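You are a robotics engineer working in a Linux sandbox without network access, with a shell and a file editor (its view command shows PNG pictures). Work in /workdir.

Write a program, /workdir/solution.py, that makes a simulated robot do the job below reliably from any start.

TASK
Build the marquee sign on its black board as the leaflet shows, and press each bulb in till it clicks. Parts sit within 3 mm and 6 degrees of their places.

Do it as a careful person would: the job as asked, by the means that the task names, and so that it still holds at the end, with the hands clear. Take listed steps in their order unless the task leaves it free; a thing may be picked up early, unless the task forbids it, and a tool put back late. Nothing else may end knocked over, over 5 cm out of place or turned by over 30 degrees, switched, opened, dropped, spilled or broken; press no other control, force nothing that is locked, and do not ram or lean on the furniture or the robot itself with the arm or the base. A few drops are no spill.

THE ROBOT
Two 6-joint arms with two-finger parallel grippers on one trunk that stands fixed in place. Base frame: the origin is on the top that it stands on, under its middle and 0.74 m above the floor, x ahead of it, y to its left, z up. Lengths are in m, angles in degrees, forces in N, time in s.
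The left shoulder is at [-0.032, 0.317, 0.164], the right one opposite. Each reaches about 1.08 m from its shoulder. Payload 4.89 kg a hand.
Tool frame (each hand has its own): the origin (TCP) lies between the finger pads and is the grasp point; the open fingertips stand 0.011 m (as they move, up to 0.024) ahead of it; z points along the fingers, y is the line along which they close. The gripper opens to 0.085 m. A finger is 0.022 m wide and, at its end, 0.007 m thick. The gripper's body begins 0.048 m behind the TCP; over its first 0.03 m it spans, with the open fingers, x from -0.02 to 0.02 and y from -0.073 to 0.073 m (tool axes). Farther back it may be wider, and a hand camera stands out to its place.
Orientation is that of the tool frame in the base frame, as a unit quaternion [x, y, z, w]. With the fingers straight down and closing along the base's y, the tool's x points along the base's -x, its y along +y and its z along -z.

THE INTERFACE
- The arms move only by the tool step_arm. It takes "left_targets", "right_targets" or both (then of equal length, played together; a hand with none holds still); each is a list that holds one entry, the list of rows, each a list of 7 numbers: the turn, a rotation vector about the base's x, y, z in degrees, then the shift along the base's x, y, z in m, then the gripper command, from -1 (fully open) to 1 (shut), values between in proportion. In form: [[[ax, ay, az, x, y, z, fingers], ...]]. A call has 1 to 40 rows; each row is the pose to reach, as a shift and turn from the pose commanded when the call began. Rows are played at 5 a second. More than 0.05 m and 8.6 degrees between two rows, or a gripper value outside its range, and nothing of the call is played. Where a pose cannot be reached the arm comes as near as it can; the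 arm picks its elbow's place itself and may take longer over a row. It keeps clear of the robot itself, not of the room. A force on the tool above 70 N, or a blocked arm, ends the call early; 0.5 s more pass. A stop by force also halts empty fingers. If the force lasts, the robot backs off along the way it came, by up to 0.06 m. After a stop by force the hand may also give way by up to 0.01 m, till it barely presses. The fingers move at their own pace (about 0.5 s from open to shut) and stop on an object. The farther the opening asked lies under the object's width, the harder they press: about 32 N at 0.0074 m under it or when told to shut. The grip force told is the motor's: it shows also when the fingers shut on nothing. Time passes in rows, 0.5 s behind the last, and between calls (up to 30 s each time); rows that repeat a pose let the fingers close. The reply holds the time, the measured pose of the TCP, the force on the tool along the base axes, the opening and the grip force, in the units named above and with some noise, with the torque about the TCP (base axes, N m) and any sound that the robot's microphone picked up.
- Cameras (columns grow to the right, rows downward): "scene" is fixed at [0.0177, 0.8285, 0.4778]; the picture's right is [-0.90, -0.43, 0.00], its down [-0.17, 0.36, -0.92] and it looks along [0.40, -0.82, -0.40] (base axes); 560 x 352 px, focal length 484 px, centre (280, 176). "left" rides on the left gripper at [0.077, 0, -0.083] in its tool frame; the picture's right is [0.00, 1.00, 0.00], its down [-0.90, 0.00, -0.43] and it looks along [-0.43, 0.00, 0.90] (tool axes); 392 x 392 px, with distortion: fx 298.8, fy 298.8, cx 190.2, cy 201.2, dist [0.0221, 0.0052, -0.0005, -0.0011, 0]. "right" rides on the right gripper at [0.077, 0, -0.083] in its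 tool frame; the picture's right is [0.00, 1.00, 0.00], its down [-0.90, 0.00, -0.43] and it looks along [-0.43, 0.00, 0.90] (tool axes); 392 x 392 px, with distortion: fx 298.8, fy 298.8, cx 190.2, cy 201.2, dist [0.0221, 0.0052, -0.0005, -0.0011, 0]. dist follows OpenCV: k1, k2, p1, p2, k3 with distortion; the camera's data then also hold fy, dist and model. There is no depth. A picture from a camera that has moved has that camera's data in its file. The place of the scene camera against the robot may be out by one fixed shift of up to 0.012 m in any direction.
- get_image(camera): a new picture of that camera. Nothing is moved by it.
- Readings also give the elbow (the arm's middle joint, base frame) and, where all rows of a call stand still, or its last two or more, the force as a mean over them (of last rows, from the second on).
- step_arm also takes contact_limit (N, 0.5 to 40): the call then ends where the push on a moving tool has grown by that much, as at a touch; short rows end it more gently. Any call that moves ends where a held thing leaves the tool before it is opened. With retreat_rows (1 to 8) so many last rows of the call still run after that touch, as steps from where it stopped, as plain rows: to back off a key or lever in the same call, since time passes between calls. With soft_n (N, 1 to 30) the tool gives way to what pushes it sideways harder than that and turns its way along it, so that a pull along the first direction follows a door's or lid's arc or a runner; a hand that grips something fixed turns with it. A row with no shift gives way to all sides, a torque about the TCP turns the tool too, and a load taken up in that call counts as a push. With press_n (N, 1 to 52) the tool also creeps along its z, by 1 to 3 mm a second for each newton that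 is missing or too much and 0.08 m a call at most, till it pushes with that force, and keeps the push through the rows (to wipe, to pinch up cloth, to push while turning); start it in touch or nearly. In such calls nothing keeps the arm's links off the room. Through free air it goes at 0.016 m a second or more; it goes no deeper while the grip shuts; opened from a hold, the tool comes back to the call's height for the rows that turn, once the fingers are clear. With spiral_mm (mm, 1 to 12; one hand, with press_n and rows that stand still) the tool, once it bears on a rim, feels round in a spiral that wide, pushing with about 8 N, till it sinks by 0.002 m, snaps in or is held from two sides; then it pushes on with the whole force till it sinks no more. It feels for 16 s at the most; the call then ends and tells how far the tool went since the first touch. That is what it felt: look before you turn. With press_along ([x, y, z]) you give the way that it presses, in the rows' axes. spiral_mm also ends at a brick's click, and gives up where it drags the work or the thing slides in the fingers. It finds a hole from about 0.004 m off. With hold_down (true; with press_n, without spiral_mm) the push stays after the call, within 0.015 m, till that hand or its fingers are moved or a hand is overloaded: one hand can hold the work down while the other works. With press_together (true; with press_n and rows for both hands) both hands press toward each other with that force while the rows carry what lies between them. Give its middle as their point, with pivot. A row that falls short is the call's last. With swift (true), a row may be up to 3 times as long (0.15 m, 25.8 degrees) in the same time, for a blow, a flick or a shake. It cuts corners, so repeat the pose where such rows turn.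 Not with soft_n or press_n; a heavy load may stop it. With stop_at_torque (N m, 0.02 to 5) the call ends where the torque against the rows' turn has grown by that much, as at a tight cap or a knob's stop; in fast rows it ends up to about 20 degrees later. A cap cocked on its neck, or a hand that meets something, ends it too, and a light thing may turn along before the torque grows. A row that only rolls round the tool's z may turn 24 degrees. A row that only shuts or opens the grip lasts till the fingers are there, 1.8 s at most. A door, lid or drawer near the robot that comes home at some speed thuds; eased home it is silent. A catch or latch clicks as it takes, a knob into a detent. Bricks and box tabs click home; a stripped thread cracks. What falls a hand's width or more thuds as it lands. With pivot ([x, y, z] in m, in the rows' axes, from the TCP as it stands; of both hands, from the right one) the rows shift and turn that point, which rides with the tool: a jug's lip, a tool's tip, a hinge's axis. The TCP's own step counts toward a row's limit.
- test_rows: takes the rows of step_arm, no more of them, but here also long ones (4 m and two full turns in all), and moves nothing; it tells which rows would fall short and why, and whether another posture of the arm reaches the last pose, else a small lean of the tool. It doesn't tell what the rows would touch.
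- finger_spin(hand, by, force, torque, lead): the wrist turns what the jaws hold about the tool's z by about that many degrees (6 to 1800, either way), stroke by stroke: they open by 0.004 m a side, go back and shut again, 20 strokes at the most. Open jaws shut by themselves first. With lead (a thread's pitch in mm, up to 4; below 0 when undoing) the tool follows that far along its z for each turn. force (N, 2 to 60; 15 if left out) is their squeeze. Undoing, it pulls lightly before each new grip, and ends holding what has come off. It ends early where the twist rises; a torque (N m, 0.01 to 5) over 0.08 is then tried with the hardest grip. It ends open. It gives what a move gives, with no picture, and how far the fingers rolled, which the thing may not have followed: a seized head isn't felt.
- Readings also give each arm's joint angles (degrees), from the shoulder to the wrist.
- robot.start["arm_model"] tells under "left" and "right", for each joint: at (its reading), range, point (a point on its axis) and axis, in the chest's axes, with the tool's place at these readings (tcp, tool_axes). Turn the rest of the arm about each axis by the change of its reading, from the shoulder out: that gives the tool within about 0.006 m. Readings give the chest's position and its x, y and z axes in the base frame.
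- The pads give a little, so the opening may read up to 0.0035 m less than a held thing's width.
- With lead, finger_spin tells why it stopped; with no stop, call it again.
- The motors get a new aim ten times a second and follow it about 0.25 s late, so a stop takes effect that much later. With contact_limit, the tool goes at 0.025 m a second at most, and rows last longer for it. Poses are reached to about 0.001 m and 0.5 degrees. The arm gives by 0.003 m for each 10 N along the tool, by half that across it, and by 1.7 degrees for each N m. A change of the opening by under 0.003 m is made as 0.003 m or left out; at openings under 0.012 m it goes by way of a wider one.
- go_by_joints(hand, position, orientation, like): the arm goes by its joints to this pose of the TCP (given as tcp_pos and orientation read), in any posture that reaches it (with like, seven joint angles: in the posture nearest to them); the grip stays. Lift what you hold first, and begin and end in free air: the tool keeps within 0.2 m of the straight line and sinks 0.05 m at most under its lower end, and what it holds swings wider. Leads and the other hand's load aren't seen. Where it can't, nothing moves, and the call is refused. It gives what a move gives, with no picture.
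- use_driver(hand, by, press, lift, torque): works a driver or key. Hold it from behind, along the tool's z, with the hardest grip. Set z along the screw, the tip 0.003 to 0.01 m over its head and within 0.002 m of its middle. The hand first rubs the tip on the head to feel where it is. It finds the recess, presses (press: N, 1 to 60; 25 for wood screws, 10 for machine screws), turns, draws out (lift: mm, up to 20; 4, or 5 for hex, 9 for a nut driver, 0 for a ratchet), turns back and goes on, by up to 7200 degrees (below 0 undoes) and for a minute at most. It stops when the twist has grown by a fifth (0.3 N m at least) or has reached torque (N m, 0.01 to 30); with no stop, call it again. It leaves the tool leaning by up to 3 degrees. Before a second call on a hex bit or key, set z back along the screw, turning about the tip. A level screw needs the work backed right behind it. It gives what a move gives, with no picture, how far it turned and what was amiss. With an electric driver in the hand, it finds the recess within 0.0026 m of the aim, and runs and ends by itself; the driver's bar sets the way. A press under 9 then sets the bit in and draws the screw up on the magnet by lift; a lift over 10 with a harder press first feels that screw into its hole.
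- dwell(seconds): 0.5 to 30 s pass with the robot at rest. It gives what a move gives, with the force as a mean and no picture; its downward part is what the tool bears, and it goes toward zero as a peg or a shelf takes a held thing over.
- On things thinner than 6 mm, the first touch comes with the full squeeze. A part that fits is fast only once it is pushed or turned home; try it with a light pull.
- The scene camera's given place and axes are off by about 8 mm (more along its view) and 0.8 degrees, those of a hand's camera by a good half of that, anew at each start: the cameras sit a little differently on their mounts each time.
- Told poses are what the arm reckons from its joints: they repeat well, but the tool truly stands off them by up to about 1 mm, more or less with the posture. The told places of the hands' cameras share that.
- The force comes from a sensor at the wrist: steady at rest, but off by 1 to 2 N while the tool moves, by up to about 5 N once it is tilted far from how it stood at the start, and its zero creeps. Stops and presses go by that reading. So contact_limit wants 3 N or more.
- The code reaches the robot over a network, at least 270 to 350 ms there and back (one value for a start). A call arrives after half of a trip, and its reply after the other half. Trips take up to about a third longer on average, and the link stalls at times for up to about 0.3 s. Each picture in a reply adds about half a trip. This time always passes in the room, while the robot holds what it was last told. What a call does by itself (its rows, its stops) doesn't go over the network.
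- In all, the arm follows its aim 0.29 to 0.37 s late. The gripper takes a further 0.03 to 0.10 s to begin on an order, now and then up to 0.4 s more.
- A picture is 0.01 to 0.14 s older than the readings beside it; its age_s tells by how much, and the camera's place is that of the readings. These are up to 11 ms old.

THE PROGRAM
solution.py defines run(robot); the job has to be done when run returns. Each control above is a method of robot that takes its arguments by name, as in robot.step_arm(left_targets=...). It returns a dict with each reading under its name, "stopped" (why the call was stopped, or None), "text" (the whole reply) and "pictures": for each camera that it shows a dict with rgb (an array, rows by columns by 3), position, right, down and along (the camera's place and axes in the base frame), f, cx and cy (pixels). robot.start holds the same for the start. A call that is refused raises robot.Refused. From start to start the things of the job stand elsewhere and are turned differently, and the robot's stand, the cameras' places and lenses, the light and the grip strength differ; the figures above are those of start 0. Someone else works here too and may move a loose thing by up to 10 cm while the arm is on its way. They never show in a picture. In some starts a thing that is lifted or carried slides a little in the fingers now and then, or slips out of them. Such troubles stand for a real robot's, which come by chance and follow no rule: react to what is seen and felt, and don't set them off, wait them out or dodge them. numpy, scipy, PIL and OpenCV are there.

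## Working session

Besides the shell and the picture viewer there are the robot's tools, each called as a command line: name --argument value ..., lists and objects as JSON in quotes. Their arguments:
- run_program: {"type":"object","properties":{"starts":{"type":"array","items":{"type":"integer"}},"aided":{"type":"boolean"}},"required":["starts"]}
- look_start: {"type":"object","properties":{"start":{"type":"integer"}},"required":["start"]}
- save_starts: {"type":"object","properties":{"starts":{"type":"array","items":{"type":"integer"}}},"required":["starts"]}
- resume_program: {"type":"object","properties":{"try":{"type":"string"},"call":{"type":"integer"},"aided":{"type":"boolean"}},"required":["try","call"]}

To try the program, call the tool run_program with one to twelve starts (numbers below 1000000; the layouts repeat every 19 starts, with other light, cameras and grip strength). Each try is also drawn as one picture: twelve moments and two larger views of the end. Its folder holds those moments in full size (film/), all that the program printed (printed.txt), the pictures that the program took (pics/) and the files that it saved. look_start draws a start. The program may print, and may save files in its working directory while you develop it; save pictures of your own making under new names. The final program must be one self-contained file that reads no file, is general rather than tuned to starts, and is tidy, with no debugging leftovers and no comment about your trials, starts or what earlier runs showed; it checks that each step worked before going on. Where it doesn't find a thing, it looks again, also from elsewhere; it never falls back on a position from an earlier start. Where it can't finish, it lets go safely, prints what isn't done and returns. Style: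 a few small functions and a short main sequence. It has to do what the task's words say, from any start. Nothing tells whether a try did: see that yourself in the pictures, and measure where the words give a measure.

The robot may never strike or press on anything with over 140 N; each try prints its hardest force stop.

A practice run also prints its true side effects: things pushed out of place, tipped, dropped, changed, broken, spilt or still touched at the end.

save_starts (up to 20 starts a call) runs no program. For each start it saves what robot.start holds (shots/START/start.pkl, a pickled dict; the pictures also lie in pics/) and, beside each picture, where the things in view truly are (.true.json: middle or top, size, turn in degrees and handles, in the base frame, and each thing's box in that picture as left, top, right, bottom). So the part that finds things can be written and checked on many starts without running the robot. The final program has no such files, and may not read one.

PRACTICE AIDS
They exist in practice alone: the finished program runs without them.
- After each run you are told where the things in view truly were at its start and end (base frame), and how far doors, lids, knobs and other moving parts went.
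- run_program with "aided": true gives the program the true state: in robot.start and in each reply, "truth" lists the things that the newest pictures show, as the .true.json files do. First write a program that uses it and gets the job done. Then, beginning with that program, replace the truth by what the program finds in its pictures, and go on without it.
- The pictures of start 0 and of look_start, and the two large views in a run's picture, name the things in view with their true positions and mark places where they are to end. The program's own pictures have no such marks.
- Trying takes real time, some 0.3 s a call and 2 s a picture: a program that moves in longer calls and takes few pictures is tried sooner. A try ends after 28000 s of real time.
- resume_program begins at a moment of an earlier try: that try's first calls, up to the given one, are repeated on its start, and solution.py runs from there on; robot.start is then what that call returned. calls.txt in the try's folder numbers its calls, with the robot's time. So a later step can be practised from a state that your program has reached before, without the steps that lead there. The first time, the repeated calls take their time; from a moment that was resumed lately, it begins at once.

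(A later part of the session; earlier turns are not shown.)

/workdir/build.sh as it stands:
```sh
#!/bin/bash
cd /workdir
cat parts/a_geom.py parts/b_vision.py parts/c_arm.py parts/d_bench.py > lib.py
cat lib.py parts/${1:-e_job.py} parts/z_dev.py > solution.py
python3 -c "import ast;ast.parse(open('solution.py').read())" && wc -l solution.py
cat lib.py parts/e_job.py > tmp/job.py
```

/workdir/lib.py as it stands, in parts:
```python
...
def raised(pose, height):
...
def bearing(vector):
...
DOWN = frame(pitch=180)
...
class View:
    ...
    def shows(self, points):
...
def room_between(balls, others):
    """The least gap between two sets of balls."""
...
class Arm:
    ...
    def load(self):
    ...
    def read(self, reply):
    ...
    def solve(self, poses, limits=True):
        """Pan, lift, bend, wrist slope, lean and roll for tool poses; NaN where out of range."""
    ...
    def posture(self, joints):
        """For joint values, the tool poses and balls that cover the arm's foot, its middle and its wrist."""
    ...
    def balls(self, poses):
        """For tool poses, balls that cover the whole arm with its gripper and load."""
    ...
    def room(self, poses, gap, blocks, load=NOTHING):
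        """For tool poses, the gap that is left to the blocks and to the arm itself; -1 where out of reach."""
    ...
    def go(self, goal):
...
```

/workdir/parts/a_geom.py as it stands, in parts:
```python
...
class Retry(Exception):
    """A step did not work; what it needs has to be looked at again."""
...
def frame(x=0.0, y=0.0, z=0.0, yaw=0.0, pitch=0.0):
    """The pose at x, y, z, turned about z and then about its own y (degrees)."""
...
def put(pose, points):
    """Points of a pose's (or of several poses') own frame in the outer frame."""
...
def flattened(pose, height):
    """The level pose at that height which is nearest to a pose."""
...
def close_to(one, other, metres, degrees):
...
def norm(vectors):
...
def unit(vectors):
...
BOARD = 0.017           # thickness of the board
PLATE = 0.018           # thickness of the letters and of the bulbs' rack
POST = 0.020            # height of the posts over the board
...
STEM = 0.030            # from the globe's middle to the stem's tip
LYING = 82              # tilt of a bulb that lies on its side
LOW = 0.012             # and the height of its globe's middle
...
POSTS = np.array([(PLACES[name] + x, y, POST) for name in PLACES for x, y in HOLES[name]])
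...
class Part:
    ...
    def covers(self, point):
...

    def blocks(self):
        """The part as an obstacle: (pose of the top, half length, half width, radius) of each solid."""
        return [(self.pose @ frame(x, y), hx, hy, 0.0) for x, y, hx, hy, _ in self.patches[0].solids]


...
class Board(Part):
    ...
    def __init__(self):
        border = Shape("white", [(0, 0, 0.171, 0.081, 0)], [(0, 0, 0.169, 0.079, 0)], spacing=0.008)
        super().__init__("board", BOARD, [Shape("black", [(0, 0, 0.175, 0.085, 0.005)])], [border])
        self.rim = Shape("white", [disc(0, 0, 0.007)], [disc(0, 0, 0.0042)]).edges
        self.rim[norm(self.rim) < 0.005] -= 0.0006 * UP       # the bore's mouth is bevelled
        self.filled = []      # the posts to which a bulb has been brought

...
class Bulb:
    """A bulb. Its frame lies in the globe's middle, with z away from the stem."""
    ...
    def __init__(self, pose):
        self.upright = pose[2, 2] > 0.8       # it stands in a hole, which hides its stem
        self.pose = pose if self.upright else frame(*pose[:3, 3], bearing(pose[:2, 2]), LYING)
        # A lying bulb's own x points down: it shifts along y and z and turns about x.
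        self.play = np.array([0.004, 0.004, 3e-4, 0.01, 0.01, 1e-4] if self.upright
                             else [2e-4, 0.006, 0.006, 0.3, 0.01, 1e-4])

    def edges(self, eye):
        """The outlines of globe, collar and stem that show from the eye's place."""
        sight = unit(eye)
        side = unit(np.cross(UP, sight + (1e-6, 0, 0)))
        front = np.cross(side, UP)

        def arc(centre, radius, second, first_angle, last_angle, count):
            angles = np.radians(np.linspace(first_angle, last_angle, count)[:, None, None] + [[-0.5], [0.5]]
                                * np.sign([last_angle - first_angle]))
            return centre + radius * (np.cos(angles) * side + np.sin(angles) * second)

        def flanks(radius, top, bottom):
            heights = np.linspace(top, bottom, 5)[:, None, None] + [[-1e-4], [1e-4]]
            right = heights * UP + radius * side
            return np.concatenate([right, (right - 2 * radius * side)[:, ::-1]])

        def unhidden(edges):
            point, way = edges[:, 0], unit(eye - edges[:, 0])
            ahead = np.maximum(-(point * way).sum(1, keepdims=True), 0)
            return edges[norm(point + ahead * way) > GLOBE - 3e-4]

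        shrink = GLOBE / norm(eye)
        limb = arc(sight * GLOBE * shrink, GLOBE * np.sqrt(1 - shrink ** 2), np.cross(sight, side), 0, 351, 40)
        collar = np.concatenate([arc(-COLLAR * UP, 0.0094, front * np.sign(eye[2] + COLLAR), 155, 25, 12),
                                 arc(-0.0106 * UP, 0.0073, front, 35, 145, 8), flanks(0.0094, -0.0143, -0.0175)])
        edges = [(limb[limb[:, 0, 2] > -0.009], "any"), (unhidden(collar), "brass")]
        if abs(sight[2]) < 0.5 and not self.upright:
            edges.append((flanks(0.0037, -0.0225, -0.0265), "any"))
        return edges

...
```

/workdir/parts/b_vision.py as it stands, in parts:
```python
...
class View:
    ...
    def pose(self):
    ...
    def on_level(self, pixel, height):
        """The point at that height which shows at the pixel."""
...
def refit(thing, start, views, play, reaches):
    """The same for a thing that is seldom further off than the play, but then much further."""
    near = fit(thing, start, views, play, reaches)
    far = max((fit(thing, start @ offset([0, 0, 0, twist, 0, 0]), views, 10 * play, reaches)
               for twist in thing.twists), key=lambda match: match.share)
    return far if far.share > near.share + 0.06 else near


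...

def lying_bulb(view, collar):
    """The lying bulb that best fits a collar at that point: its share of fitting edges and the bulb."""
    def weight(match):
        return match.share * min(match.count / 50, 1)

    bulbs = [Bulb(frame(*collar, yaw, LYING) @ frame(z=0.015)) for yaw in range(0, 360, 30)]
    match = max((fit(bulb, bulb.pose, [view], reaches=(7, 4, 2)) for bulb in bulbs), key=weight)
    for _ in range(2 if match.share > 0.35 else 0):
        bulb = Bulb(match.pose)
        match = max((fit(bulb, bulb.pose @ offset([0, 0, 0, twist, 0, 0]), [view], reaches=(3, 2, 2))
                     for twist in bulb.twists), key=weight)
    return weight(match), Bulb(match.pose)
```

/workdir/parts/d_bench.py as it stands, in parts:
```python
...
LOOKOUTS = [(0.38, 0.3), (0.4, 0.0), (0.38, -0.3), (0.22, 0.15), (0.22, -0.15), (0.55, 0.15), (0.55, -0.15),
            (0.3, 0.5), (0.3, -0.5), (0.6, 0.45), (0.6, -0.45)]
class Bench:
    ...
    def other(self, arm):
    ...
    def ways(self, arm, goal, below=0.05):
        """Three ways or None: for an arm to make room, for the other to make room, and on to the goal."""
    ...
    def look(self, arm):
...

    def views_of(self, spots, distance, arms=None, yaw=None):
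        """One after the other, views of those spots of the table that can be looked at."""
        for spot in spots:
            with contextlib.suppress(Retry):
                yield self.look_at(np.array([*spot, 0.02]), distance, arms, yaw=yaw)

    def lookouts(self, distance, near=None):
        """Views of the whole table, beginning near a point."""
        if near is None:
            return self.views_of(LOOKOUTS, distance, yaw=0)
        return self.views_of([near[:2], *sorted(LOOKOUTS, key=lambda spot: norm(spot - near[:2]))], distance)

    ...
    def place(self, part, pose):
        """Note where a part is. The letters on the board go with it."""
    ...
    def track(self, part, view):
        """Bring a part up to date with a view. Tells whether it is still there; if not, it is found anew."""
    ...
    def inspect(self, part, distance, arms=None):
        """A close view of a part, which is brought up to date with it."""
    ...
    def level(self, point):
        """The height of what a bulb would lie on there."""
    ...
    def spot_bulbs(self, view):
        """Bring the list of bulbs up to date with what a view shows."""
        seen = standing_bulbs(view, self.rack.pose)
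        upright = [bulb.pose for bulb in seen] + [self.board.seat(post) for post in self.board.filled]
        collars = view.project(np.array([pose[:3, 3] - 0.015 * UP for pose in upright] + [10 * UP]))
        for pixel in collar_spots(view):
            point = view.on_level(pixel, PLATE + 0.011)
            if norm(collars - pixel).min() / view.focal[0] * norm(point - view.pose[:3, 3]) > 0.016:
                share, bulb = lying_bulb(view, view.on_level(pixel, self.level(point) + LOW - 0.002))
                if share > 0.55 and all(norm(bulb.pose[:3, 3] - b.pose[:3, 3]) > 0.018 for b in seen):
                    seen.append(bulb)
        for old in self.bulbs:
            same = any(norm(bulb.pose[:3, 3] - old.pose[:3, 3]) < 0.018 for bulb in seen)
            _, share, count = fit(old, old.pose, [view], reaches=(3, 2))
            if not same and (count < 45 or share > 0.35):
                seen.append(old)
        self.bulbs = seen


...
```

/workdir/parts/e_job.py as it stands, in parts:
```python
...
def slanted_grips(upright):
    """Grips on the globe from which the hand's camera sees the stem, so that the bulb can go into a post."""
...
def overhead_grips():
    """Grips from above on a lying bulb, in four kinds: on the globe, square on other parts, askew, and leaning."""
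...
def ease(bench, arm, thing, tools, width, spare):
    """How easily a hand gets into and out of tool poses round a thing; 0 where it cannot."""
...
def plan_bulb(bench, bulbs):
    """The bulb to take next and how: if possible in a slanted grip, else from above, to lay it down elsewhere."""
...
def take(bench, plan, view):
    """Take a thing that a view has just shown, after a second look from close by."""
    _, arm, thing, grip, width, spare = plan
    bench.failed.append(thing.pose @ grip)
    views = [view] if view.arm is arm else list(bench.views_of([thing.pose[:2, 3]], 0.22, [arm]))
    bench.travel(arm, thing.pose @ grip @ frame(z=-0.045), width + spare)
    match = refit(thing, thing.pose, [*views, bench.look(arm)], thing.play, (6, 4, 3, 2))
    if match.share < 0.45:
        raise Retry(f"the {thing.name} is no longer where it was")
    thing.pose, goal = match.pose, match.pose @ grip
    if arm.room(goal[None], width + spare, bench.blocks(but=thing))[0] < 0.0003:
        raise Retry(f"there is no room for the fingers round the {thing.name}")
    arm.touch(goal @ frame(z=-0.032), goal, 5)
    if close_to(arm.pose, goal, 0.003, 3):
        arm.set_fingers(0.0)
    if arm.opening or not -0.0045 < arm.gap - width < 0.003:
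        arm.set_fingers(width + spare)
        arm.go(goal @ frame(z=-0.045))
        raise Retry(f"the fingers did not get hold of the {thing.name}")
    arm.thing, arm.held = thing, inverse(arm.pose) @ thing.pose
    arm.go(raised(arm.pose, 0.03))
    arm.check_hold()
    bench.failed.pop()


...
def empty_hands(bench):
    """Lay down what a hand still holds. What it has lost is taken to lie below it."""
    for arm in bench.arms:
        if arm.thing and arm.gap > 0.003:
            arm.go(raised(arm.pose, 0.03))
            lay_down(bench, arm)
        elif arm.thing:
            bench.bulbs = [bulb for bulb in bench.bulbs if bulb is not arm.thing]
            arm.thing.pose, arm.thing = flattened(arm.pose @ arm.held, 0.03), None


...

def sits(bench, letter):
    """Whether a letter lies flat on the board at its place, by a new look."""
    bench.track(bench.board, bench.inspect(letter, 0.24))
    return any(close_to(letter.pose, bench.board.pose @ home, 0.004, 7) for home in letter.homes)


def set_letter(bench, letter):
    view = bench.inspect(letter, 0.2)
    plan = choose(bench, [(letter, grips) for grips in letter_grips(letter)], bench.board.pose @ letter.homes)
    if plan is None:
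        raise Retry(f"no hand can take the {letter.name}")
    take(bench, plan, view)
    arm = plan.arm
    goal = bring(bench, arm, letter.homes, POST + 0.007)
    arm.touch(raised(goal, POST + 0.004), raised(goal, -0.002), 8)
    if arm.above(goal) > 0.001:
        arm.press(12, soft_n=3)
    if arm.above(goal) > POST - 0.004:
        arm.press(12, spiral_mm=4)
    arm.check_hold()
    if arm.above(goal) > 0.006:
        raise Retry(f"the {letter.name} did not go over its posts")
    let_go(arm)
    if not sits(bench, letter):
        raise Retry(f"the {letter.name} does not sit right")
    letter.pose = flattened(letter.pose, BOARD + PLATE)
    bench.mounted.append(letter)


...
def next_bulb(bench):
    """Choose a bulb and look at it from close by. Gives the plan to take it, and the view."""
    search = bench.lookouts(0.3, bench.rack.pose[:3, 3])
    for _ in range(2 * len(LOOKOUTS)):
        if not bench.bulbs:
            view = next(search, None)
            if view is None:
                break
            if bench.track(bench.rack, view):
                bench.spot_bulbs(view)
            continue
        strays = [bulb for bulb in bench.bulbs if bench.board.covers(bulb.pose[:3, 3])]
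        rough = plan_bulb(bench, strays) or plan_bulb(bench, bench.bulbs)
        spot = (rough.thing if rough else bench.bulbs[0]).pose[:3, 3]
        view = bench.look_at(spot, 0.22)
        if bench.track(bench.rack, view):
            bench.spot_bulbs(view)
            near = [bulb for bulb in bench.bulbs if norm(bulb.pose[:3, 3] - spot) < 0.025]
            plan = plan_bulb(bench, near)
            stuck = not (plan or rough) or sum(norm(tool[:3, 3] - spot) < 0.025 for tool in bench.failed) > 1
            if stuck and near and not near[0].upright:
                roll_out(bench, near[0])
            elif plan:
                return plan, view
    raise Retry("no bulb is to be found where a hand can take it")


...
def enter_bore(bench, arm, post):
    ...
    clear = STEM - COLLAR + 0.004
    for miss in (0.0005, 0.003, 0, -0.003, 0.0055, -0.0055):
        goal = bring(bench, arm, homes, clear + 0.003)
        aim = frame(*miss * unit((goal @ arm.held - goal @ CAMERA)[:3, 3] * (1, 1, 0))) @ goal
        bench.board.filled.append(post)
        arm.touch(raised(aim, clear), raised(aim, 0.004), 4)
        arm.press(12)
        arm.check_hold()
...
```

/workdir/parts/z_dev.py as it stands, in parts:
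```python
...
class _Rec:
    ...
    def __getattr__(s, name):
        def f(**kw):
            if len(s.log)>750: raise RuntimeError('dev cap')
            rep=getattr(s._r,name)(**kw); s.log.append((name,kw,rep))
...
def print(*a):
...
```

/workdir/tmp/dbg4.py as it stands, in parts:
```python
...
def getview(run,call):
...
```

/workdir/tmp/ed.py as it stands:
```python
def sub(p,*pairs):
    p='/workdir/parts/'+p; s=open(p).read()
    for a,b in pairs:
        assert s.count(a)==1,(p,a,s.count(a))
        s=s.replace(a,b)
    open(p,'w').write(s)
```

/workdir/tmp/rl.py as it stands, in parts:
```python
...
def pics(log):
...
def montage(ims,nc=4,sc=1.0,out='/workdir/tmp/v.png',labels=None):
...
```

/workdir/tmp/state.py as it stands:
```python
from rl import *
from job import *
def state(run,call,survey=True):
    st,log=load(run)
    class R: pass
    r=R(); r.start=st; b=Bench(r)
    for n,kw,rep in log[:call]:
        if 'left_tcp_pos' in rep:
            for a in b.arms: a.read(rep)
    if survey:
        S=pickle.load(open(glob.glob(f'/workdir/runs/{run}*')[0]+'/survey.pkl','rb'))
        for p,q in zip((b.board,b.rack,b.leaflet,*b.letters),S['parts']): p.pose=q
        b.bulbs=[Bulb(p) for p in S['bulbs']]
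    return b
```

```bash
cd /workdir/tmp && cat > e8.py <<'EOF'
from ed import sub
sub('a_geom.py',
('''        edges = [(limb[limb[:, 0, 2] > -0.009], "any"), (unhidden(collar), "brass")]
''','''        in_hand = norm(eye) < 0.125       # then the letters, which are tinted much like brass, lie behind it
        edges = [(limb[limb[:, 0, 2] > -0.009], "any"), (unhidden(collar), "any" if in_hand else "brass")]
'''),
('# it stands in a hole, which hides its stem','# then its stem is mostly hidden'))
sub('b_vision.py',
('''               for twist in thing.twists), key=lambda match: match.share)
    return far if far.share > near.share + 0.06 else near
''','''               for twist in thing.twists), key=lambda match: match.share * match.count)
    return far if far.share * far.count > (near.share + 0.06) * near.count else near
'''),
('''def lying_bulb(view, collar):
    """The lying bulb that best fits a collar at that point: its share of fitting edges and the bulb."""
''','''def loose_bulb(view, pixel, level):
    """The bulb on that level that best fits a collar at the pixel: its share of fitting edges and the bulb."""
'''),
('''    bulbs = [Bulb(frame(*collar, yaw, LYING) @ frame(z=0.015)) for yaw in range(0, 360, 30)]
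''','''    collar, foot = view.on_level(pixel, level + LOW - 0.002), view.on_level(pixel, level + 0.016)
    bulbs = [Bulb(frame(*collar, yaw, LYING) @ frame(z=0.015)) for yaw in range(0, 360, 30)]
    bulbs.append(Bulb(frame(*foot[:2] + 0.006 * unit((foot - view.pose[:3, 3])[:2]), level + STEM)))
'''),
('''                     for twist in bulb.twists), key=weight)''','''                     for twist in bulb.twists[:1 if bulb.upright else None]), key=weight)'''))
sub('d_bench.py',
('lying_bulb(view, view.on_level(pixel, self.level(point) + LOW - 0.002))','loose_bulb(view, pixel, self.level(point))'))
sub('e_job.py',
('(0.0005, 0.003, 0,','(0, 0.003, 0,'),
('''def sits(bench, letter):
    """Whether a letter lies flat on the board at its place, by a new look."""
    bench.track(bench.board, bench.inspect(letter, 0.24))
    return any(close_to(letter.pose, bench.board.pose @ home, 0.004, 7) for home in letter.homes)


def set_letter(bench, letter):
    view = bench.inspect(letter, 0.2)
''','''def move_letter(bench, letter, view):
    """Take a letter, set it over its posts and let it go."""
'''),
('''    if not sits(bench, letter):
        raise Retry(f"the {letter.name} does not sit right")
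    letter.pose = flattened(letter.pose, BOARD + PLATE)
    bench.mounted.append(letter)
''','''

def set_letter(bench, letter):
    """Move a letter until a close look shows it flat on the board at its place."""
    for _ in range(3):
        view = bench.inspect(letter, 0.22)
        if bench.board.covers(letter.pose[:3, 3]) and bench.track(bench.board, view):
            if any(close_to(letter.pose, bench.board.pose @ home, 0.004, 7) for home in letter.homes):
                letter.pose = flattened(letter.pose, BOARD + PLATE)
                return bench.mounted.append(letter)
        move_letter(bench, letter, view)
    raise Retry(f"the {letter.name} does not sit right")
'''),
('''    """Lay down what a hand still holds. What it has lost is taken to lie below it."""''',
 '''    """Lay down what a hand still holds. What it has lost is taken to lie below it, or to stand in a post there."""'''),
('''            bench.bulbs = [bulb for bulb in bench.bulbs if bulb is not arm.thing]
            arm.thing.pose, arm.thing = flattened(arm.pose @ arm.held, 0.03), None
''','''            lost, arm.thing = arm.thing, None
            lost.pose = flattened(arm.pose @ arm.held, BOARD + POST)
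            if lost in bench.bulbs:
                bench.bulbs.remove(lost)
                bench.board.filled |= set(np.flatnonzero(norm(put(bench.board.pose, POSTS) - lost.pose[:3, 3]) < 0.01))
'''),
('bench.board.filled.append(post)','bench.board.filled.add(post)'),
('''        strays = [bulb for bulb in bench.bulbs if bench.board.covers(bulb.pose[:3, 3])]
        rough = plan_bulb(bench, strays) or plan_bulb(bench, bench.bulbs)
        spot = (rough.thing if rough else bench.bulbs[0]).pose[:3, 3]
''','''        due = [bulb for bulb in bench.bulbs if bench.board.covers(bulb.pose[:3, 3])] or bench.bulbs
        rough = plan_bulb(bench, due)
        spot = (rough.thing if rough else due[0]).pose[:3, 3]
'''),
('''"""Choose a bulb and look at it from close by. Gives the plan to take it, and the view."""''','''"""Choose a bulb, first any that has fallen on the board, and look at it. Gives a plan to take it and the view."""'''))
sub('a_geom.py',('self.filled = []      # the','self.filled = set()       # the'))
EOF
python3 e8.py && cd .. && ./build.sh && cd tmp && cat evalset.py | head -50
```

```text
1404 solution.py
from state import *
import job
from multiprocessing import Pool
S=pickle.load(open('set.pkl','rb')); b=state('015_start100',0)
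def prep(d):
    a=b.arms[d['side']=='right']; a.mount,a.cast,a.pose,a.gap=d['mount'],d['cast'],d['pose'],d['gap']
    for p,q in zip((b.board,b.rack,b.leaflet,*b.letters),d['parts']): p.pose=q
    v=View(d['pic'],a); v.clear=np.float32(d['clear']); return v
def one(d):
    v=prep(d); b.bulbs=[]; t0=time.process_time()
    b.board.filled=[k for k in range(12) if any(norm(b.board.seat(k)[:2,3]-t['centre'][:2])<0.008 and t['tilt']<10 for t in d['truth'])]
    b.spot_bulbs(v); dt=time.process_time()-t0
    mids=np.array([put(u.pose,np.array([[0,0,-0.0086]]))[0] for u in b.bulbs]+[(9,9,9)]); res=[]
    for t in d['truth']:
        if t['tilt']<30: continue
        ax=np.array([np.sin(np.radians(t['yaw'])),-np.cos(np.radians(t['yaw'])),0]); c=np.array(t['centre'])
        if not v.shows(c+np.array([ax*0.022,-ax*0.02,np.cross(ax,UP)*0.013,-np.cross(ax,UP)*0.013])).all(): continue
        k=norm(mids-c).argmin(); dist=norm(c-v.pose[:3,3])
        if norm(mids[k]-c)>0.012 or b.bulbs[k].upright: res.append(('miss',d['run'],d['call'],c,dist))
        else:
            e=abs((bearing(b.bulbs[k].pose[:2,2])-bearing(ax)+90)%180-90); res.append(('ok' if e<7 else 'yaw',d['run'],d['call'],c,dist))
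    C=np.array([t['centre'] for t in d['truth']])
    for m,u in zip(mids,b.bulbs):
        if norm(C-m).min()>0.015 and not u.upright and len(C)<12: res.append(('false',d['run'],d['call'],m,norm(m-v.pose[:3,3])))
    return res,dt
if __name__=='__main__':
    with Pool(2) as P: R=P.map(one,S)
    res=sum((r for r,_ in R),[]); pickle.dump(res,open('res.pkl','wb'))
    for lo,hi in ((0,0.27),(0.27,0.38),(0.38,1)): print(lo,{k:sum(r[0]==k and lo<r[4]<=hi for r in res) for k in ('ok','yaw','miss','false')})
    print('time',np.mean([t for _,t in R]))
    ims=[];lab=[]
    bad=sorted([r for r in res if r[0]!='ok'],key=lambda r:r[4])[:36]
    for r in bad:
        d=[d for d in S if (d['run'],d['call'])==r[1:3]][0]; v=prep(d); x,y=np.clip(v.project(r[3][None])[0],36,356).astype(int)
        ims.append(d['pic']['rgb'][y-36:y+36,x-36:x+36]); lab.append(f'{r[0][0]}{r[1][-3:]}:{r[2]}')
    if ims: montage(ims,12,1.5,labels=lab)
```

```bash
cd /workdir/tmp && python3 - <<'EOF'
from ed import sub
sub('d_bench.py',
('all(norm(bulb.pose[:3, 3] - b.pose[:3, 3]) > 0.018 for b in seen)','not any(map(bulb.overlaps, seen))'),
('''            same = any(norm(bulb.pose[:3, 3] - old.pose[:3, 3]) < 0.018 for bulb in seen)
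''',''),
('if not same and (count','if not any(map(old.overlaps, seen)) and (count'))
sub('a_geom.py',('''    def blocks(self):
        return [(frame(*ball[:3])''','''    def overlaps(self, other):
        return norm(self.pose[:2, 3] - other.pose[:2, 3]) < 0.019

    def blocks(self):
        return [(frame(*ball[:3])'''))
s=open('evalset.py').read()
s=s.replace("and not u.upright and len(C)<12","and len(C)<12 and (not u.upright or abs(u.pose[2,3]-0.036)>0.003)")
open('evalset.py','w').write(s)
EOF
cd .. && ./build.sh && cd tmp && OMP_NUM_THREADS=1 python3 evalset.py && cat > t3.py <<'EOF'
from dbg4 import *
run='018_start115'; st,log=load(run)
for c in [i for i,_,_ in pics(log) if 488<=i<=524]:
    b,v,rep=getview(run,c); b.bulbs=[]; b.board.filled=set(range(10)); 
    for l in b.letters: l.pose=b.board.pose@l.homes[0]
    b.spot_bulbs(v)
    T=np.array([(0.32,-0.015,0.047),(0.403,-0.095,0.03)])
    ang=np.degrees(np.arccos(unit(v.pose[:3,3]-T)[:,2])).round()
    print(c,v.shows(T),ang,[(u.pose[:3,3].round(3),u.upright) for u in b.bulbs])
EOF
python3 t3.py
```

```text
1406 solution.py
0 {'ok': np.int64(133), 'yaw': np.int64(7), 'miss': np.int64(0), 'false': 0}
0.27 {'ok': np.int64(72), 'yaw': np.int64(8), 'miss': np.int64(3), 'false': 0}
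0.38 {'ok': np.int64(25), 'yaw': np.int64(0), 'miss': np.int64(18), 'false': 0}
time 0.9432536503662792
493 [False False] [49. 40.] []
495 [False False] [47. 35.] []
497 [ True  True] [30.  4.] []
499 [False False] [61. 55.] []
501 [ True False] [32. 33.] [(array([ 0.32 , -0.015,  0.047]), np.True_)]
503 [ True  True] [ 3. 28.] []
505 [False  True] [44. 28.] []
507 [False False] [62. 54.] []
509 [ True  True] [17. 18.] []
511 [False False] [35. 46.] []
513 [False False] [46. 44.] []
515 [False False] [49. 53.] []
517 [False False] [63. 63.] []
519 [False False] [61. 64.] []
521 [ True  True] [15. 29.] []
524 [False False] [46. 37.] []
```

```bash
cd /workdir/tmp && python3 - <<'EOF'
from ed import sub
sub('d_bench.py',
('def views_of(self, spots, distance, arms=None, yaw=None):','def views_of(self, spots, distance, **options):'),
('distance, arms, yaw=yaw)','distance, **options)'),
('def lookouts(self, distance, near=None):','def lookouts(self, distance, near=None, lean=0):'),
('norm(spot - near[:2]))], distance)','norm(spot - near[:2]))], distance, lean=lean)'))
sub('e_job.py',
('0.22, [arm]))','0.22, arms=[arm]))'),
('''    search = bench.lookouts(0.3, bench.rack.pose[:3, 3])
    for _ in range(2 * len(LOOKOUTS)):''','''    search = itertools.chain(*(bench.lookouts(0.3, bench.rack.pose[:3, 3], lean) for lean in (0, 35)))
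    for _ in range(3 * len(LOOKOUTS)):'''))
EOF
cd .. && sed -i 's/>750: raise/>900: raise/' parts/z_dev.py && ./build.sh
```

```text
1406 solution.py
```

run_program --starts '[114,112,115,117,109]' --aided true

```text
start 114: the program ran to its end; ended at 3377 s after 901 calls; force stops 0; side effects: none; picture: runs/019_start114/film.png
truly, at the start (base frame, m): marquee board middle [0.279, -0.029, 0.019], turned -123.0 degrees; marquee letter middle [0.429, 0.253, 0.021], turned -92.0 degrees; marquee letter middle [0.2, 0.309, 0.019], turned -15.0 degrees; marquee letter middle [0.505, 0.388, 0.021], turned 72.0 degrees; globe bulb middle [0.245, -0.274, 0.027], turned -89.0 degrees; globe bulb middle [0.246, -0.332, 0.027], turned -89.0 degrees; globe bulb middle [0.303, -0.273, 0.027], turned -89.0 degrees; globe bulb middle [0.304, -0.331, 0.027], turned -89.0 degrees; globe bulb middle [0.361, -0.273, 0.027], turned -89.0 degrees; globe bulb middle [0.362, -0.331, 0.027], turned -89.0 degrees; globe bulb middle [0.362, -0.389, 0.027], turned -89.0 degrees; globe bulb middle [0.419, -0.272, 0.027], turned -89.0 degrees; globe bulb middle [0.487, -0.249, 0.011], turned -167.0 degrees; globe bulb middle [0.42, -0.388, 0.027], turned -89.0 degrees; marquee leaflet middle [0.618, -0.046, 0.133], turned -90.0 degrees
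truly, at the end (base frame, m): marquee board middle [0.279, -0.029, 0.019], turned -123.0 degrees; marquee letter middle [0.339, 0.063, 0.026], turned -123.0 degrees; marquee letter middle [0.278, -0.03, 0.026], turned -123.0 degrees; marquee letter middle [0.22, -0.122, 0.026], turned -123.0 degrees; globe bulb middle [0.245, -0.274, 0.027], turned -89.0 degrees; globe bulb middle [0.343, 0.021, 0.046], turned -107.0 degrees; globe bulb middle [0.154, 0.126, 0.011], turned -3.0 degrees; globe bulb middle [0.369, -0.085, 0.011], turned 139.0 degrees; globe bulb middle [0.317, 0.117, 0.046], turned -112.0 degrees; globe bulb middle [0.297, 0.05, 0.046], turned -112.0 degrees; globe bulb middle [0.362, -0.331, 0.027], turned -89.0 degrees; globe bulb middle [0.266, -0.031, 0.028], turned -140.0 degrees; globe bulb middle [0.419, -0.272, 0.027], turned -89.0 degrees; globe bulb middle [0.487, -0.249, 0.011], turned -167.0 degrees; globe bulb middle [0.42, -0.388, 0.027], turned -89.0 degrees; marquee fittings board middle [0.332, -0.331, 0.009], turned -89.0 degrees
[35] Trouble: test drop.
[63] Trouble: the purple letter is no longer where it was.
[81] Trouble: test drop.
[119] Trouble: test drop.
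[153] Trouble: test drop.
[184] Trouble: test drop.
[214] Trouble: test drop.
[244] Trouble: test drop.
[449] Trouble: no bulb is to be found where a hand can take it.
[651] Trouble: no bulb is to be found where a hand can take it.
[853] Trouble: no bulb is to be found where a hand can take it.
   stopped = arm.follow(ways[0]) or self.other(arm).follow(ways[1]) or arm.follow(ways[2], opening)
                                                                        ~~~~~~~~~~^^^^^^^^^^^^^^^^^^
  File "solution.py", line 675, in follow
    reply = self.robot.step_arm(**{self.side + "_targets": [rows + rows[-1:]]}, **options)
  File "solution.py", line 1340, in f
    if len(s.log)>900: raise RuntimeError('dev cap')
                       ^^^^^^^^^^^^^^^^^^^^^^^^^^^^^
RuntimeError: dev cap

cpu 985 calls 901 pics 187

start 112: the program ran to its end; ended at 3365 s after 901 calls; force stops 0; side effects: none; picture: runs/019_start112/film.png
truly, at the start (base frame, m): marquee board middle [0.277, 0.061, 0.019], turned -175.0 degrees; marquee letter middle [0.383, 0.265, 0.018], turned -6.0 degrees; marquee letter middle [0.238, 0.384, 0.021], turned -28.0 degrees; marquee letter middle [0.432, 0.441, 0.021], turned 9.0 degrees; globe bulb middle [0.223, -0.128, 0.011], turned 76.0 degrees; globe bulb middle [0.278, -0.114, 0.011], turned -178.0 degrees; globe bulb middle [0.264, -0.292, 0.027], turned -90.0 degrees; globe bulb middle [0.322, -0.176, 0.027], turned -90.0 degrees; globe bulb middle [0.322, -0.234, 0.027], turned -90.0 degrees; globe bulb middle [0.39, -0.375, 0.011], turned 83.0 degrees; globe bulb middle [0.338, -0.114, 0.011], turned -169.0 degrees; globe bulb middle [0.191, -0.096, 0.011], turned 151.0 degrees; globe bulb middle [0.494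, -0.33, 0.011], turned 141.0 degrees; globe bulb middle [0.431, -0.101, 0.011], turned 2.0 degrees; globe bulb middle [0.506, -0.176, 0.011], turned -28.0 degrees; globe bulb middle [0.335, -0.375, 0.011], turned -131.0 degrees
truly, at the end (base frame, m): marquee board middle [0.277, 0.062, 0.019], turned -175.0 degrees; marquee letter middle [0.387, 0.07, 0.026], turned -175.0 degrees; marquee letter middle [0.276, 0.061, 0.026], turned -175.0 degrees; marquee letter middle [0.167, 0.053, 0.026], turned -175.0 degrees; globe bulb middle [0.223, -0.128, 0.011], turned 76.0 degrees; globe bulb middle [0.274, 0.048, 0.028], turned 18.0 degrees; globe bulb middle [0.424, 0.026, 0.046], turned -57.0 degrees; globe bulb middle [0.351, -0.064, 0.021], turned -71.0 degrees; globe bulb middle [0.416, 0.12, 0.046], turned -45.0 degrees; globe bulb middle [0.338, -0.114, 0.011], turned -169.0 degrees; globe bulb middle [0.351, 0.094, 0.046], turned -180.0 degrees; globe bulb middle [0.494, -0.33, 0.011], turned 141.0 degrees; globe bulb middle [0.355, 0.041, 0.046], turned 110.0 degrees; globe bulb middle [0.373, -0.098, 0.011], turned -137.0 degrees; marquee fittings board middle [0.351, -0.234, 0.009], turned -90.0 degrees; marquee leaflet middle [0.62, 0.033, 0.133], turned -90.0 degrees
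[35] Trouble: test drop.
[74] Trouble: test drop.
[111] Trouble: test drop.
[142] Trouble: test drop.
[172] Trouble: test drop.
[211] Trouble: test drop.
[246] Trouble: test drop.
[451] Trouble: no bulb is to be found where a hand can take it.
[653] Trouble: no bulb is to be found where a hand can take it.
[857] Trouble: no bulb is to be found where a hand can take it.
      ~~~~~~~~~^^^^^^^^^^^^^^^^^^^^^^^^^^^^^^^^^^^^^^^^^^^^^^
  File "solution.py", line 687, in touch
    return self.follow(way, contact_limit=force)
           ~~~~~~~~~~~^^^^^^^^^^^^^^^^^^^^^^^^^^
  File "solution.py", line 675, in follow
    reply = self.robot.step_arm(**{self.side + "_targets": [rows + rows[-1:]]}, **options)
  File "solution.py", line 1340, in f
    if len(s.log)>900: raise RuntimeError('dev cap')
                       ^^^^^^^^^^^^^^^^^^^^^^^^^^^^^
RuntimeError: dev cap

cpu 990 calls 901 pics 182

start 115: the program ran to its end; ended at 841 s after 284 calls; force stops 0; side effects: none; picture: runs/019_start115/film.png
truly, at the start (base frame, m): marquee board middle [0.233, -0.022, 0.019], turned -101.0 degrees; marquee letter middle [0.434, 0.153, 0.017], turned 179.0 degrees; marquee letter middle [0.221, 0.281, 0.021], turned -159.0 degrees; globe bulb middle [0.559, -0.279, 0.011], turned 154.0 degrees; globe bulb middle [0.222, -0.277, 0.011], turned -10.0 degrees; globe bulb middle [0.264, -0.392, 0.027], turned -90.0 degrees; globe bulb middle [0.448, -0.215, 0.011], turned -169.0 degrees; globe bulb middle [0.506, -0.35, 0.011], turned 157.0 degrees; globe bulb middle [0.322, -0.392, 0.027], turned -90.0 degrees; globe bulb middle [0.38, -0.276, 0.027], turned -90.0 degrees; globe bulb middle [0.38, -0.334, 0.027], turned -90.0 degrees; globe bulb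 middle [0.38, -0.392, 0.027], turned -90.0 degrees; globe bulb middle [0.438, -0.276, 0.027], turned -90.0 degrees; globe bulb middle [0.321, -0.276, 0.027], turned 26.0 degrees; globe bulb middle [0.48, -0.419, 0.011], turned 168.0 degrees; marquee leaflet middle [0.62, 0.006, 0.133], turned -91.0 degrees
truly, at the end (base frame, m): marquee board middle [0.233, -0.022, 0.019], turned -101.0 degrees; marquee letter middle [0.255, 0.086, 0.026], turned -101.0 degrees; marquee letter middle [0.233, -0.022, 0.026], turned 79.0 degrees; marquee letter middle [0.212, -0.13, 0.026], turned 78.0 degrees; globe bulb middle [0.559, -0.279, 0.011], turned 154.0 degrees; globe bulb middle [0.222, -0.277, 0.011], turned -10.0 degrees; globe bulb middle [0.307, 0.11, 0.046], turned -2.0 degrees; globe bulb middle [0.448, -0.215, 0.011], turned -169.0 degrees; globe bulb middle [0.506, -0.35, 0.011], turned 157.0 degrees; globe bulb middle [0.372, -0.169, 0.021], turned -23.0 degrees; globe bulb middle [0.275, 0.048, 0.046], turned -20.0 degrees; globe bulb middle [0.215, 0.128, 0.046], turned -62.0 degrees; globe bulb middle [0.222, 0.059, 0.046], turned -42.0 degrees; globe bulb middle [0.231, -0.014, 0.036], turned -14.0 degrees; globe bulb middle [0.246, 0.032, 0.041], turned 80.0 degrees; globe bulb middle [0.48, -0.419, 0.011], turned 168.0 degrees
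[35] Trouble: test drop.
[43] Trouble: the orange letter is no longer where it was.
[81] Trouble: test drop.
[114] Trouble: test drop.
[147] Trouble: test drop.
[177] Trouble: test drop.
[207] Trouble: test drop.
[237] Trouble: test drop.
[246] Trouble: no hand can reach the bulb.
[252] Trouble: no hand can reach the bulb.
[258] Trouble: no hand can reach the bulb.
[264] Trouble: no hand can reach the bulb.
[270] Trouble: no hand can reach the bulb.
[276] Trouble: no hand can reach the bulb.
[282] Trouble: no hand can reach the bulb.
[282] Not done, as one step failed again and again: 0 letters and 8 bulbs are left.
cpu 175 calls 284 pics 92

start 117: the program ran to its end; ended at 1028 s after 419 calls; force stops 0; side effects: none; picture: runs/019_start117/film.png
truly, at the start (base frame, m): marquee board middle [0.391, -0.015, 0.019], turned -92.0 degrees; marquee letter middle [0.295, 0.276, 0.021], turned 112.0 degrees; marquee letter middle [0.127, 0.246, 0.016], turned -1.0 degrees; marquee letter middle [0.374, 0.412, 0.021], turned -90.0 degrees; globe bulb middle [0.492, -0.292, 0.011], turned -157.0 degrees; globe bulb middle [0.264, -0.392, 0.027], turned -90.0 degrees; globe bulb middle [0.322, -0.276, 0.027], turned -90.0 degrees; globe bulb middle [0.489, -0.229, 0.011], turned -85.0 degrees; globe bulb middle [0.322, -0.392, 0.027], turned -90.0 degrees; globe bulb middle [0.273, -0.221, 0.011], turned 51.0 degrees; globe bulb middle [0.288, -0.461, 0.011], turned 88.0 degrees; globe bulb middle [0.423, -0.22, 0.011], turned 46.0 degrees; globe bulb middle [0.438, -0.334, 0.027], turned -90.0 degrees; globe bulb middle [0.438, -0.392, 0.027], turned -90.0 degrees; marquee leaflet middle [0.614, 0.01, 0.133], turned -90.0 degrees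; marquee fittings board middle [0.351, -0.334, 0.009], turned -90.0 degrees
truly, at the end (base frame, m): marquee board middle [0.391, -0.015, 0.019], turned -92.0 degrees; marquee letter middle [0.395, 0.095, 0.026], turned -92.0 degrees; marquee letter middle [0.391, -0.015, 0.026], turned -92.0 degrees; marquee letter middle [0.387, -0.125, 0.026], turned 88.0 degrees; globe bulb middle [0.492, -0.292, 0.011], turned -157.0 degrees; globe bulb middle [0.443, 0.127, 0.046], turned -26.0 degrees; globe bulb middle [0.489, -0.229, 0.011], turned -85.0 degrees; globe bulb middle [0.273, -0.221, 0.011], turned 51.0 degrees; globe bulb middle [0.288, -0.461, 0.011], turned 88.0 degrees; globe bulb middle [0.423, -0.22, 0.011], turned 46.0 degrees; globe bulb middle [0.494, 0.056, 0.011], turned 143.0 degrees; globe bulb middle [0.42, 0.061, 0.046], turned -18.0 degrees; marquee fittings board middle [0.351, -0.334, 0.009], turned -90.0 degrees; marquee parts board middle [0.299, 0.309, 0.006], turned -87.0 degrees
[35] Trouble: test drop.
[70] Trouble: test drop.
[102] Trouble: test drop.
[132] Trouble: test drop.
[162] Trouble: test drop.
[192] Trouble: test drop.
[222] Trouble: test drop.
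[267] Trouble: no hand can reach the bulb.
[291] Trouble: no hand can reach the bulb.
[297] Trouble: no hand can reach the bulb.
[331] Trouble: no hand can reach the bulb.
[341] Trouble: no hand can reach the bulb.
[351] Trouble: no hand can reach the bulb.
[361] Trouble: no hand can reach the bulb.
[417] Trouble: no hand can reach the bulb.
[417] Not done, as one step failed again and again: 0 letters and 8 bulbs are left.
cpu 236 calls 419 pics 157

start 109: the program ran to its end; ended at 1663 s after 507 calls; force stops 0; side effects: none; picture: runs/019_start109/film.png
truly, at the start (base frame, m): marquee board middle [0.25, -0.045, 0.019], turned -8.0 degrees; marquee letter middle [0.379, 0.19, 0.021], turned -95.0 degrees; marquee letter middle [0.142, 0.236, 0.018], turned -86.0 degrees; marquee letter middle [0.355, 0.336, 0.021], turned -134.0 degrees; globe bulb middle [0.489, -0.327, 0.011], turned -9.0 degrees; globe bulb middle [0.264, -0.334, 0.027], turned -90.0 degrees; globe bulb middle [0.26, -0.443, 0.011], turned -106.0 degrees; globe bulb middle [0.321, -0.232, 0.011], turned -99.0 degrees; globe bulb middle [0.322, -0.334, 0.027], turned -90.0 degrees; globe bulb middle [0.322, -0.392, 0.027], turned -90.0 degrees; globe bulb middle [0.213, -0.213, 0.011], turned 155.0 degrees; globe bulb middle [0.38, -0.334, 0.027], turned -90.0 degrees; globe bulb middle [0.38, -0.392, 0.027], turned -90.0 degrees; globe bulb middle [0.221, -0.277, 0.011], turned -7.0 degrees; globe bulb middle [0.438, -0.334, 0.027], turned -90.0 degrees; globe bulb middle [0.438, -0.392, 0.027], turned -90.0 degrees
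truly, at the end (base frame, m): marquee board middle [0.25, -0.045, 0.019], turned -8.0 degrees; marquee letter middle [0.142, -0.028, 0.026], turned -8.0 degrees; marquee letter middle [0.25, -0.044, 0.026], turned 171.0 degrees; marquee letter middle [0.359, -0.06, 0.026], turned -8.0 degrees; globe bulb middle [0.326, -0.056, 0.046], turned 62.0 degrees; globe bulb middle [0.115, 0.023, 0.046], turned 132.0 degrees; globe bulb middle [0.26, -0.443, 0.011], turned -106.0 degrees; globe bulb middle [0.366, -0.013, 0.046], turned -157.0 degrees; globe bulb middle [0.102, -0.07, 0.046], turned -84.0 degrees; globe bulb middle [0.284, -0.05, 0.046], turned 41.0 degrees; globe bulb middle [0.243, -0.093, 0.046], turned 96.0 degrees; globe bulb middle [0.179, -0.007, 0.046], turned -92.0 degrees; globe bulb middle [0.257, 0.003, 0.046], turned 79.0 degrees; globe bulb middle [0.352, -0.109, 0.046], turned 115.0 degrees; globe bulb middle [0.217, -0.04, 0.046], turned -125.0 degrees; globe bulb middle [0.171, -0.06, 0.046], turned -84.0 degrees
[36] Trouble: test drop.
[71] Trouble: test drop.
[106] Trouble: test drop.
[140] Trouble: test drop.
[170] Trouble: test drop.
[200] Trouble: test drop.
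[230] Trouble: test drop.
[463] Trouble: no hand can reach the bulb.
[469] Trouble: no hand can reach the bulb.
[475] Trouble: no hand can reach the bulb.
[481] Trouble: no hand can reach the bulb.
[487] Trouble: no hand can reach the bulb.
[493] Trouble: no hand can reach the bulb.
[499] Trouble: no hand can reach the bulb.
[505] Trouble: no hand can reach the bulb.
[505] Not done, as one step failed again and again: 0 letters and 1 bulbs are left.
cpu 436 calls 507 pics 139
```

```bash
cd /workdir && cat parts/e_test.py; ls runs/019_start114; sed -n 244,256p runs/019_start114/calls.txt | cut -c1-150; cd tmp; python3 - <<'EOF'
from rl import *
ims=[];lab=[]
for run,cs in (('019_start114',[249]),('019_start112',[251]),('019_start115',[242,248]),('019_start117',[264,290,415]),('019_start109',[462])):
    st,log=load(run); P=pics(log)
    for c in cs:
        i,cam,p=min(P,key=lambda q:abs(q[0]-c)); ims.append(p['rgb']); lab.append(f'{run[-3:]}:{i}')
montage(ims,4,0.9,labels=lab)
EOF
```

```text
def run(robot):
    for side,sg in (("left",1),("right",-1)):
        arm=Arm(robot,side)
        for yaw in (70,130):
            T=frame(0.3,sg*0.5,0.55,sg*yaw,100)@frame(yaw=180)
            try:
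                robot.go_by_joints(hand=side,position=list(map(float,T[:3,3])),orientation=list(map(float,Rotation.from_matrix(T[:3,:3]).as_quat())))
                robot.get_image(camera=side)
            except robot.Refused as e: print(e)
calls.txt
film
film.png
fits.pkl
log.pkl
pics
printed.txt
solution.py
survey.pkl
trace.txt
244 657.0 s step_arm
245 661.4 s step_arm
246 661.8 s get_image
247 666.4 s step_arm
248 666.7 s get_image
249 672.0 s step_arm
250 676.5 s step_arm
251 678.2 s step_arm
252 686.5 s step_arm
253 686.9 s get_image
254 698.7 s step_arm
255 703.1 s step_arm
256 706.2 s step_arm
```

View /workdir/tmp/v.png

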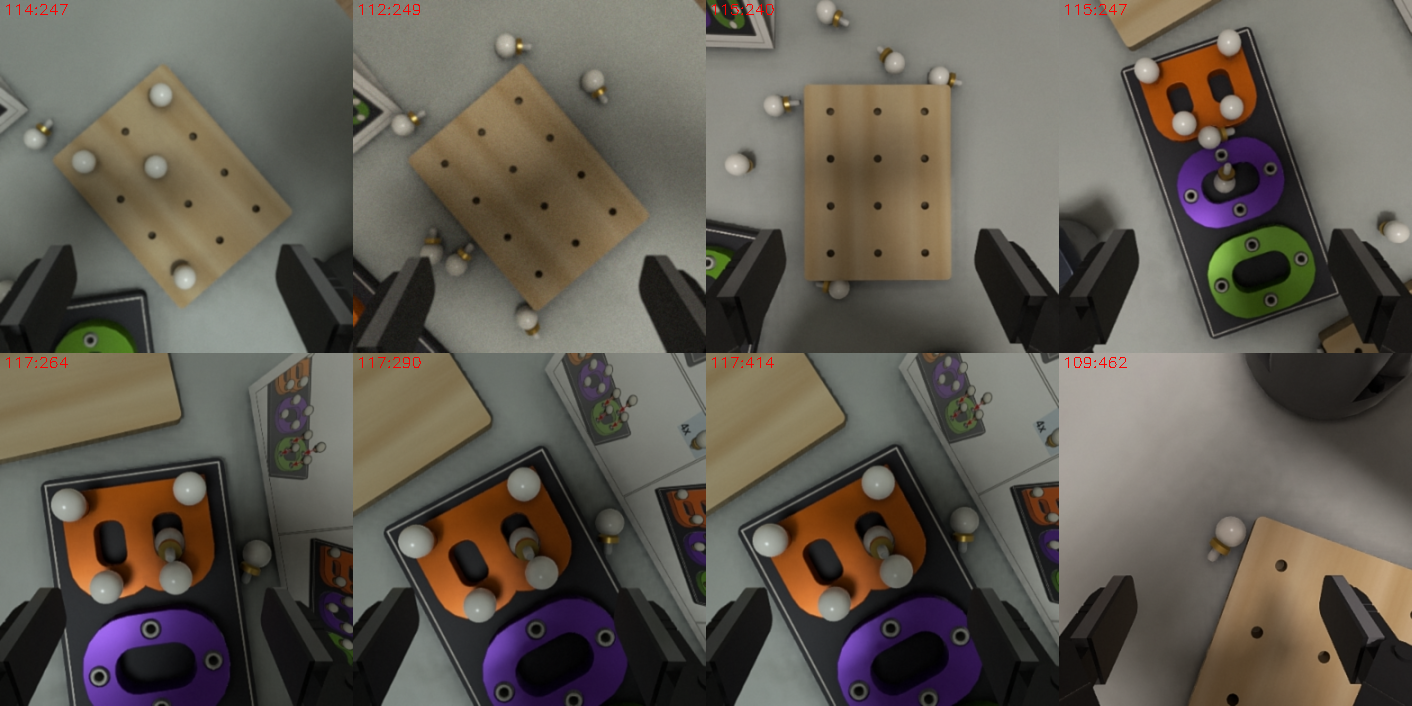

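```bash
cd /workdir/tmp && grep -h "take bulb.* \[ 0.2[56].* -0.4[345]" ../runs/016_start109/trace.txt; tail -n 32 ../runs/019_start109/trace.txt | head -12 | cut -c1-150; cat > t4.py <<'EOF'
from dbg4 import *
b,v,rep=getview('019_start109',462); b.bulbs=[]; b.board.filled=set(range(11)); b.mounted=list(b.letters)
for l in b.letters: l.pose=b.board.pose@l.homes[0]
b.spot_bulbs(v); u=b.bulbs[0]; print(len(b.bulbs),u.pose[:3,3],bearing(u.pose[:2,2]))
for a in b.arms: print(a.side,a.pose[:3,3],np.degrees(a.joints).round())
for name,grips in zip('s0123',[slanted_grips(False)]+overhead_grips()):
  for arm in b.arms:
    n=0;ok=0;best=0
    for poses,width in grips:
        e=ease(b,arm,u,u.pose@poses,width,0.012); n+=(e>0).sum(); best=max(best,e.max())
        ok+=sum(bool(b.ways(arm,u.pose@p@frame(z=-0.045))) for p in poses[e>0])
    print(name,arm.side,n,ok,best)
for arm in b.arms:
    T=np.array([frame(*u.pose[:2,3],z,yaw)@DOWN for z in (0.015,0.06) for yaw in (0,90)])
    print(arm.side,arm.room(T,0.03,b.blocks(but=u)),np.degrees(arm.solve(T,False))[0].round(),[room_between(arm.balls(T),b.other(arm).balls(r[None])[0]).min().round(3) for r in arm.rests and b.other(arm).rests])
EOF
python3 t4.py
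```

```text
[345] take bulb left ease 0.0051 w 0.0430 sp 0.012 at [ 0.2531 -0.4406  0.012 ] [163.2  82.    0. ] known 1
[481]    track rack share 1.00 n 74 moved [-0.6  0.8 -0. ] [ 0. -0.  0.]
[481] roll_out [ 0.2528 -0.4405  0.012 ] [163.1  82.   -0. ]
[481] Trouble: no hand can reach the bulb.
[481] recover 
[483]    track board share 0.96 n 281 moved [-0.1 -0.  -0.1] [-0. -0.  0.]
[485]    track rack share 1.00 n 206 moved [ 0.6 -0.8 -0.6] [-0. -0. -0.]
[485] set_bulb 11
[487]    track rack share 1.00 n 74 moved [-0.5  0.8 -0. ] [-0. -0.  0.]
[487] roll_out [ 0.2529 -0.4407  0.012 ] [163.4  82.    0. ]
[487] Trouble: no hand can reach the bulb.
[487] recover 
[489]    track board share 0.96 n 281 moved [-0.   0.1 -0. ] [-0. -0. -0.]
1 [ 0.2527 -0.4407  0.0121] 163.77335819059383
left [0.509  0.4813 0.3289] [-25.  -8. 100.  90.  -0.   0.]
right [ 0.283  -0.4301  0.1248] [-20. -20. 138. 110. -16. -37.]
s left 0 0 0
s right 0 0 0
0 left 0 0 0
0 right 0 0 0
1 left 8 0 0.005268407843450279
1 right 0 0 0
2 left 7 0 0.005271385122691891
2 right 0 0 0
3 left 0 0 0
3 right 0 0 0
left [0.     0.     0.0187 0.0193] [69. 66. 36. 90. -0. 69.] [np.float64(0.017), np.float64(-0.059), np.float64(0.018), np.float64(0.018), np.float64(-0.064), np.float64(0.01)]
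right [-1. -1. -1. -1.] [-50. -41. 167.  90.   0. -50.] [np.float64(0.259), np.float64(0.345), np.float64(0.248), np.float64(0.258), np.float64(0.375), np.float64(0.419)]
```

```bash
cd /workdir/tmp && cat >> t4.py <<'EOF'
print('-----')
arm,o=b.arms
T=np.array([frame(*u.pose[:2,3],0.02,yaw)@DOWN for yaw in (73,253)])
for pan in (-25,0,15,-166):
  for lift in (-8,-30,-50):
    r=o.posture(np.radians([(pan,lift,100,90,0,0)]))[0]
    B=o.balls(r)[0]; out=[]
    for t in T:
        A=arm.balls(np.array([t,raised(t,0.045),raised(t,0.1)])); D=norm(A[:,:,None,:3]-B[None,None,:,:3])-A[:,:,None,3]-B[None,None,:,3]
        k,i,j=np.unravel_index(np.nanargmin(D),D.shape); out.append((round(float(D[k,i,j]),3),int(k),int(i),int(j)))
    print(pan,lift,out)
print(A.shape)
EOF
python3 t4.py | sed -n '/-----/,$p'; cat lmap.py
```

```text
-----
-25 -8 [(0.021, 0, 41, 11), (0.021, 0, 41, 11)]
-25 -30 [(0.018, 2, 45, 58), (0.018, 2, 45, 58)]
-25 -50 [(0.02, 2, 41, 59), (0.02, 2, 41, 59)]
0 -8 [(0.014, 2, 36, 57), (0.014, 2, 36, 57)]
0 -30 [(-0.012, 2, 34, 59), (-0.012, 2, 34, 59)]
0 -50 [(0.043, 2, 41, 58), (0.043, 2, 41, 58)]
15 -8 [(0.011, 2, 33, 57), (0.011, 2, 33, 57)]
15 -30 [(-0.004, 2, 32, 59), (-0.004, 2, 32, 59)]
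15 -50 [(0.053, 2, 53, 4), (0.053, 2, 49, 4)]
-166 -8 [(0.046, 2, 57, 11), (0.052, 2, 49, 5)]
-166 -30 [(-0.009, 2, 45, 16), (-0.009, 2, 45, 16)]
-166 -50 [(-0.036, 2, 57, 13), (-0.024, 1, 44, 15)]
(3, 60, 4)
from state import *
import time
b=state('014_start101',56); L,R=b.arms
rng=np.random.default_rng(0); b.bulbs=[]
k=int(sys.argv[1]); u=b.letters[k]; b.letters[2].pose=frame(0.45,0.55,0.03)
for l in b.letters[:k]:
    if l is not u: l.pose=b.board.pose@l.homes[0]; b.mounted.append(l)
for x in np.arange(0.16,0.33,0.02):
    row=''
    for y in np.arange(0.26,0.62,0.04):
        c=''
        for yaw in (0,45,90,135):
            u.pose=frame(x,y,0.03,yaw+180*rng.integers(2))
            if u.patches[0].distance(put(inverse(u.pose),L.base[None]))[0]<0.08: c+=' '; continue
            p=choose(b,[(u,g) for g in letter_grips(u)],b.board.pose@u.homes)
            c+='#' if p is None else (p.arm.side[0] if p.grip[2,2]<-0.99 else p.arm.side[0].upper())
        row+=c+'|'
    print(f'{x:.2f}',row,flush=True)
```

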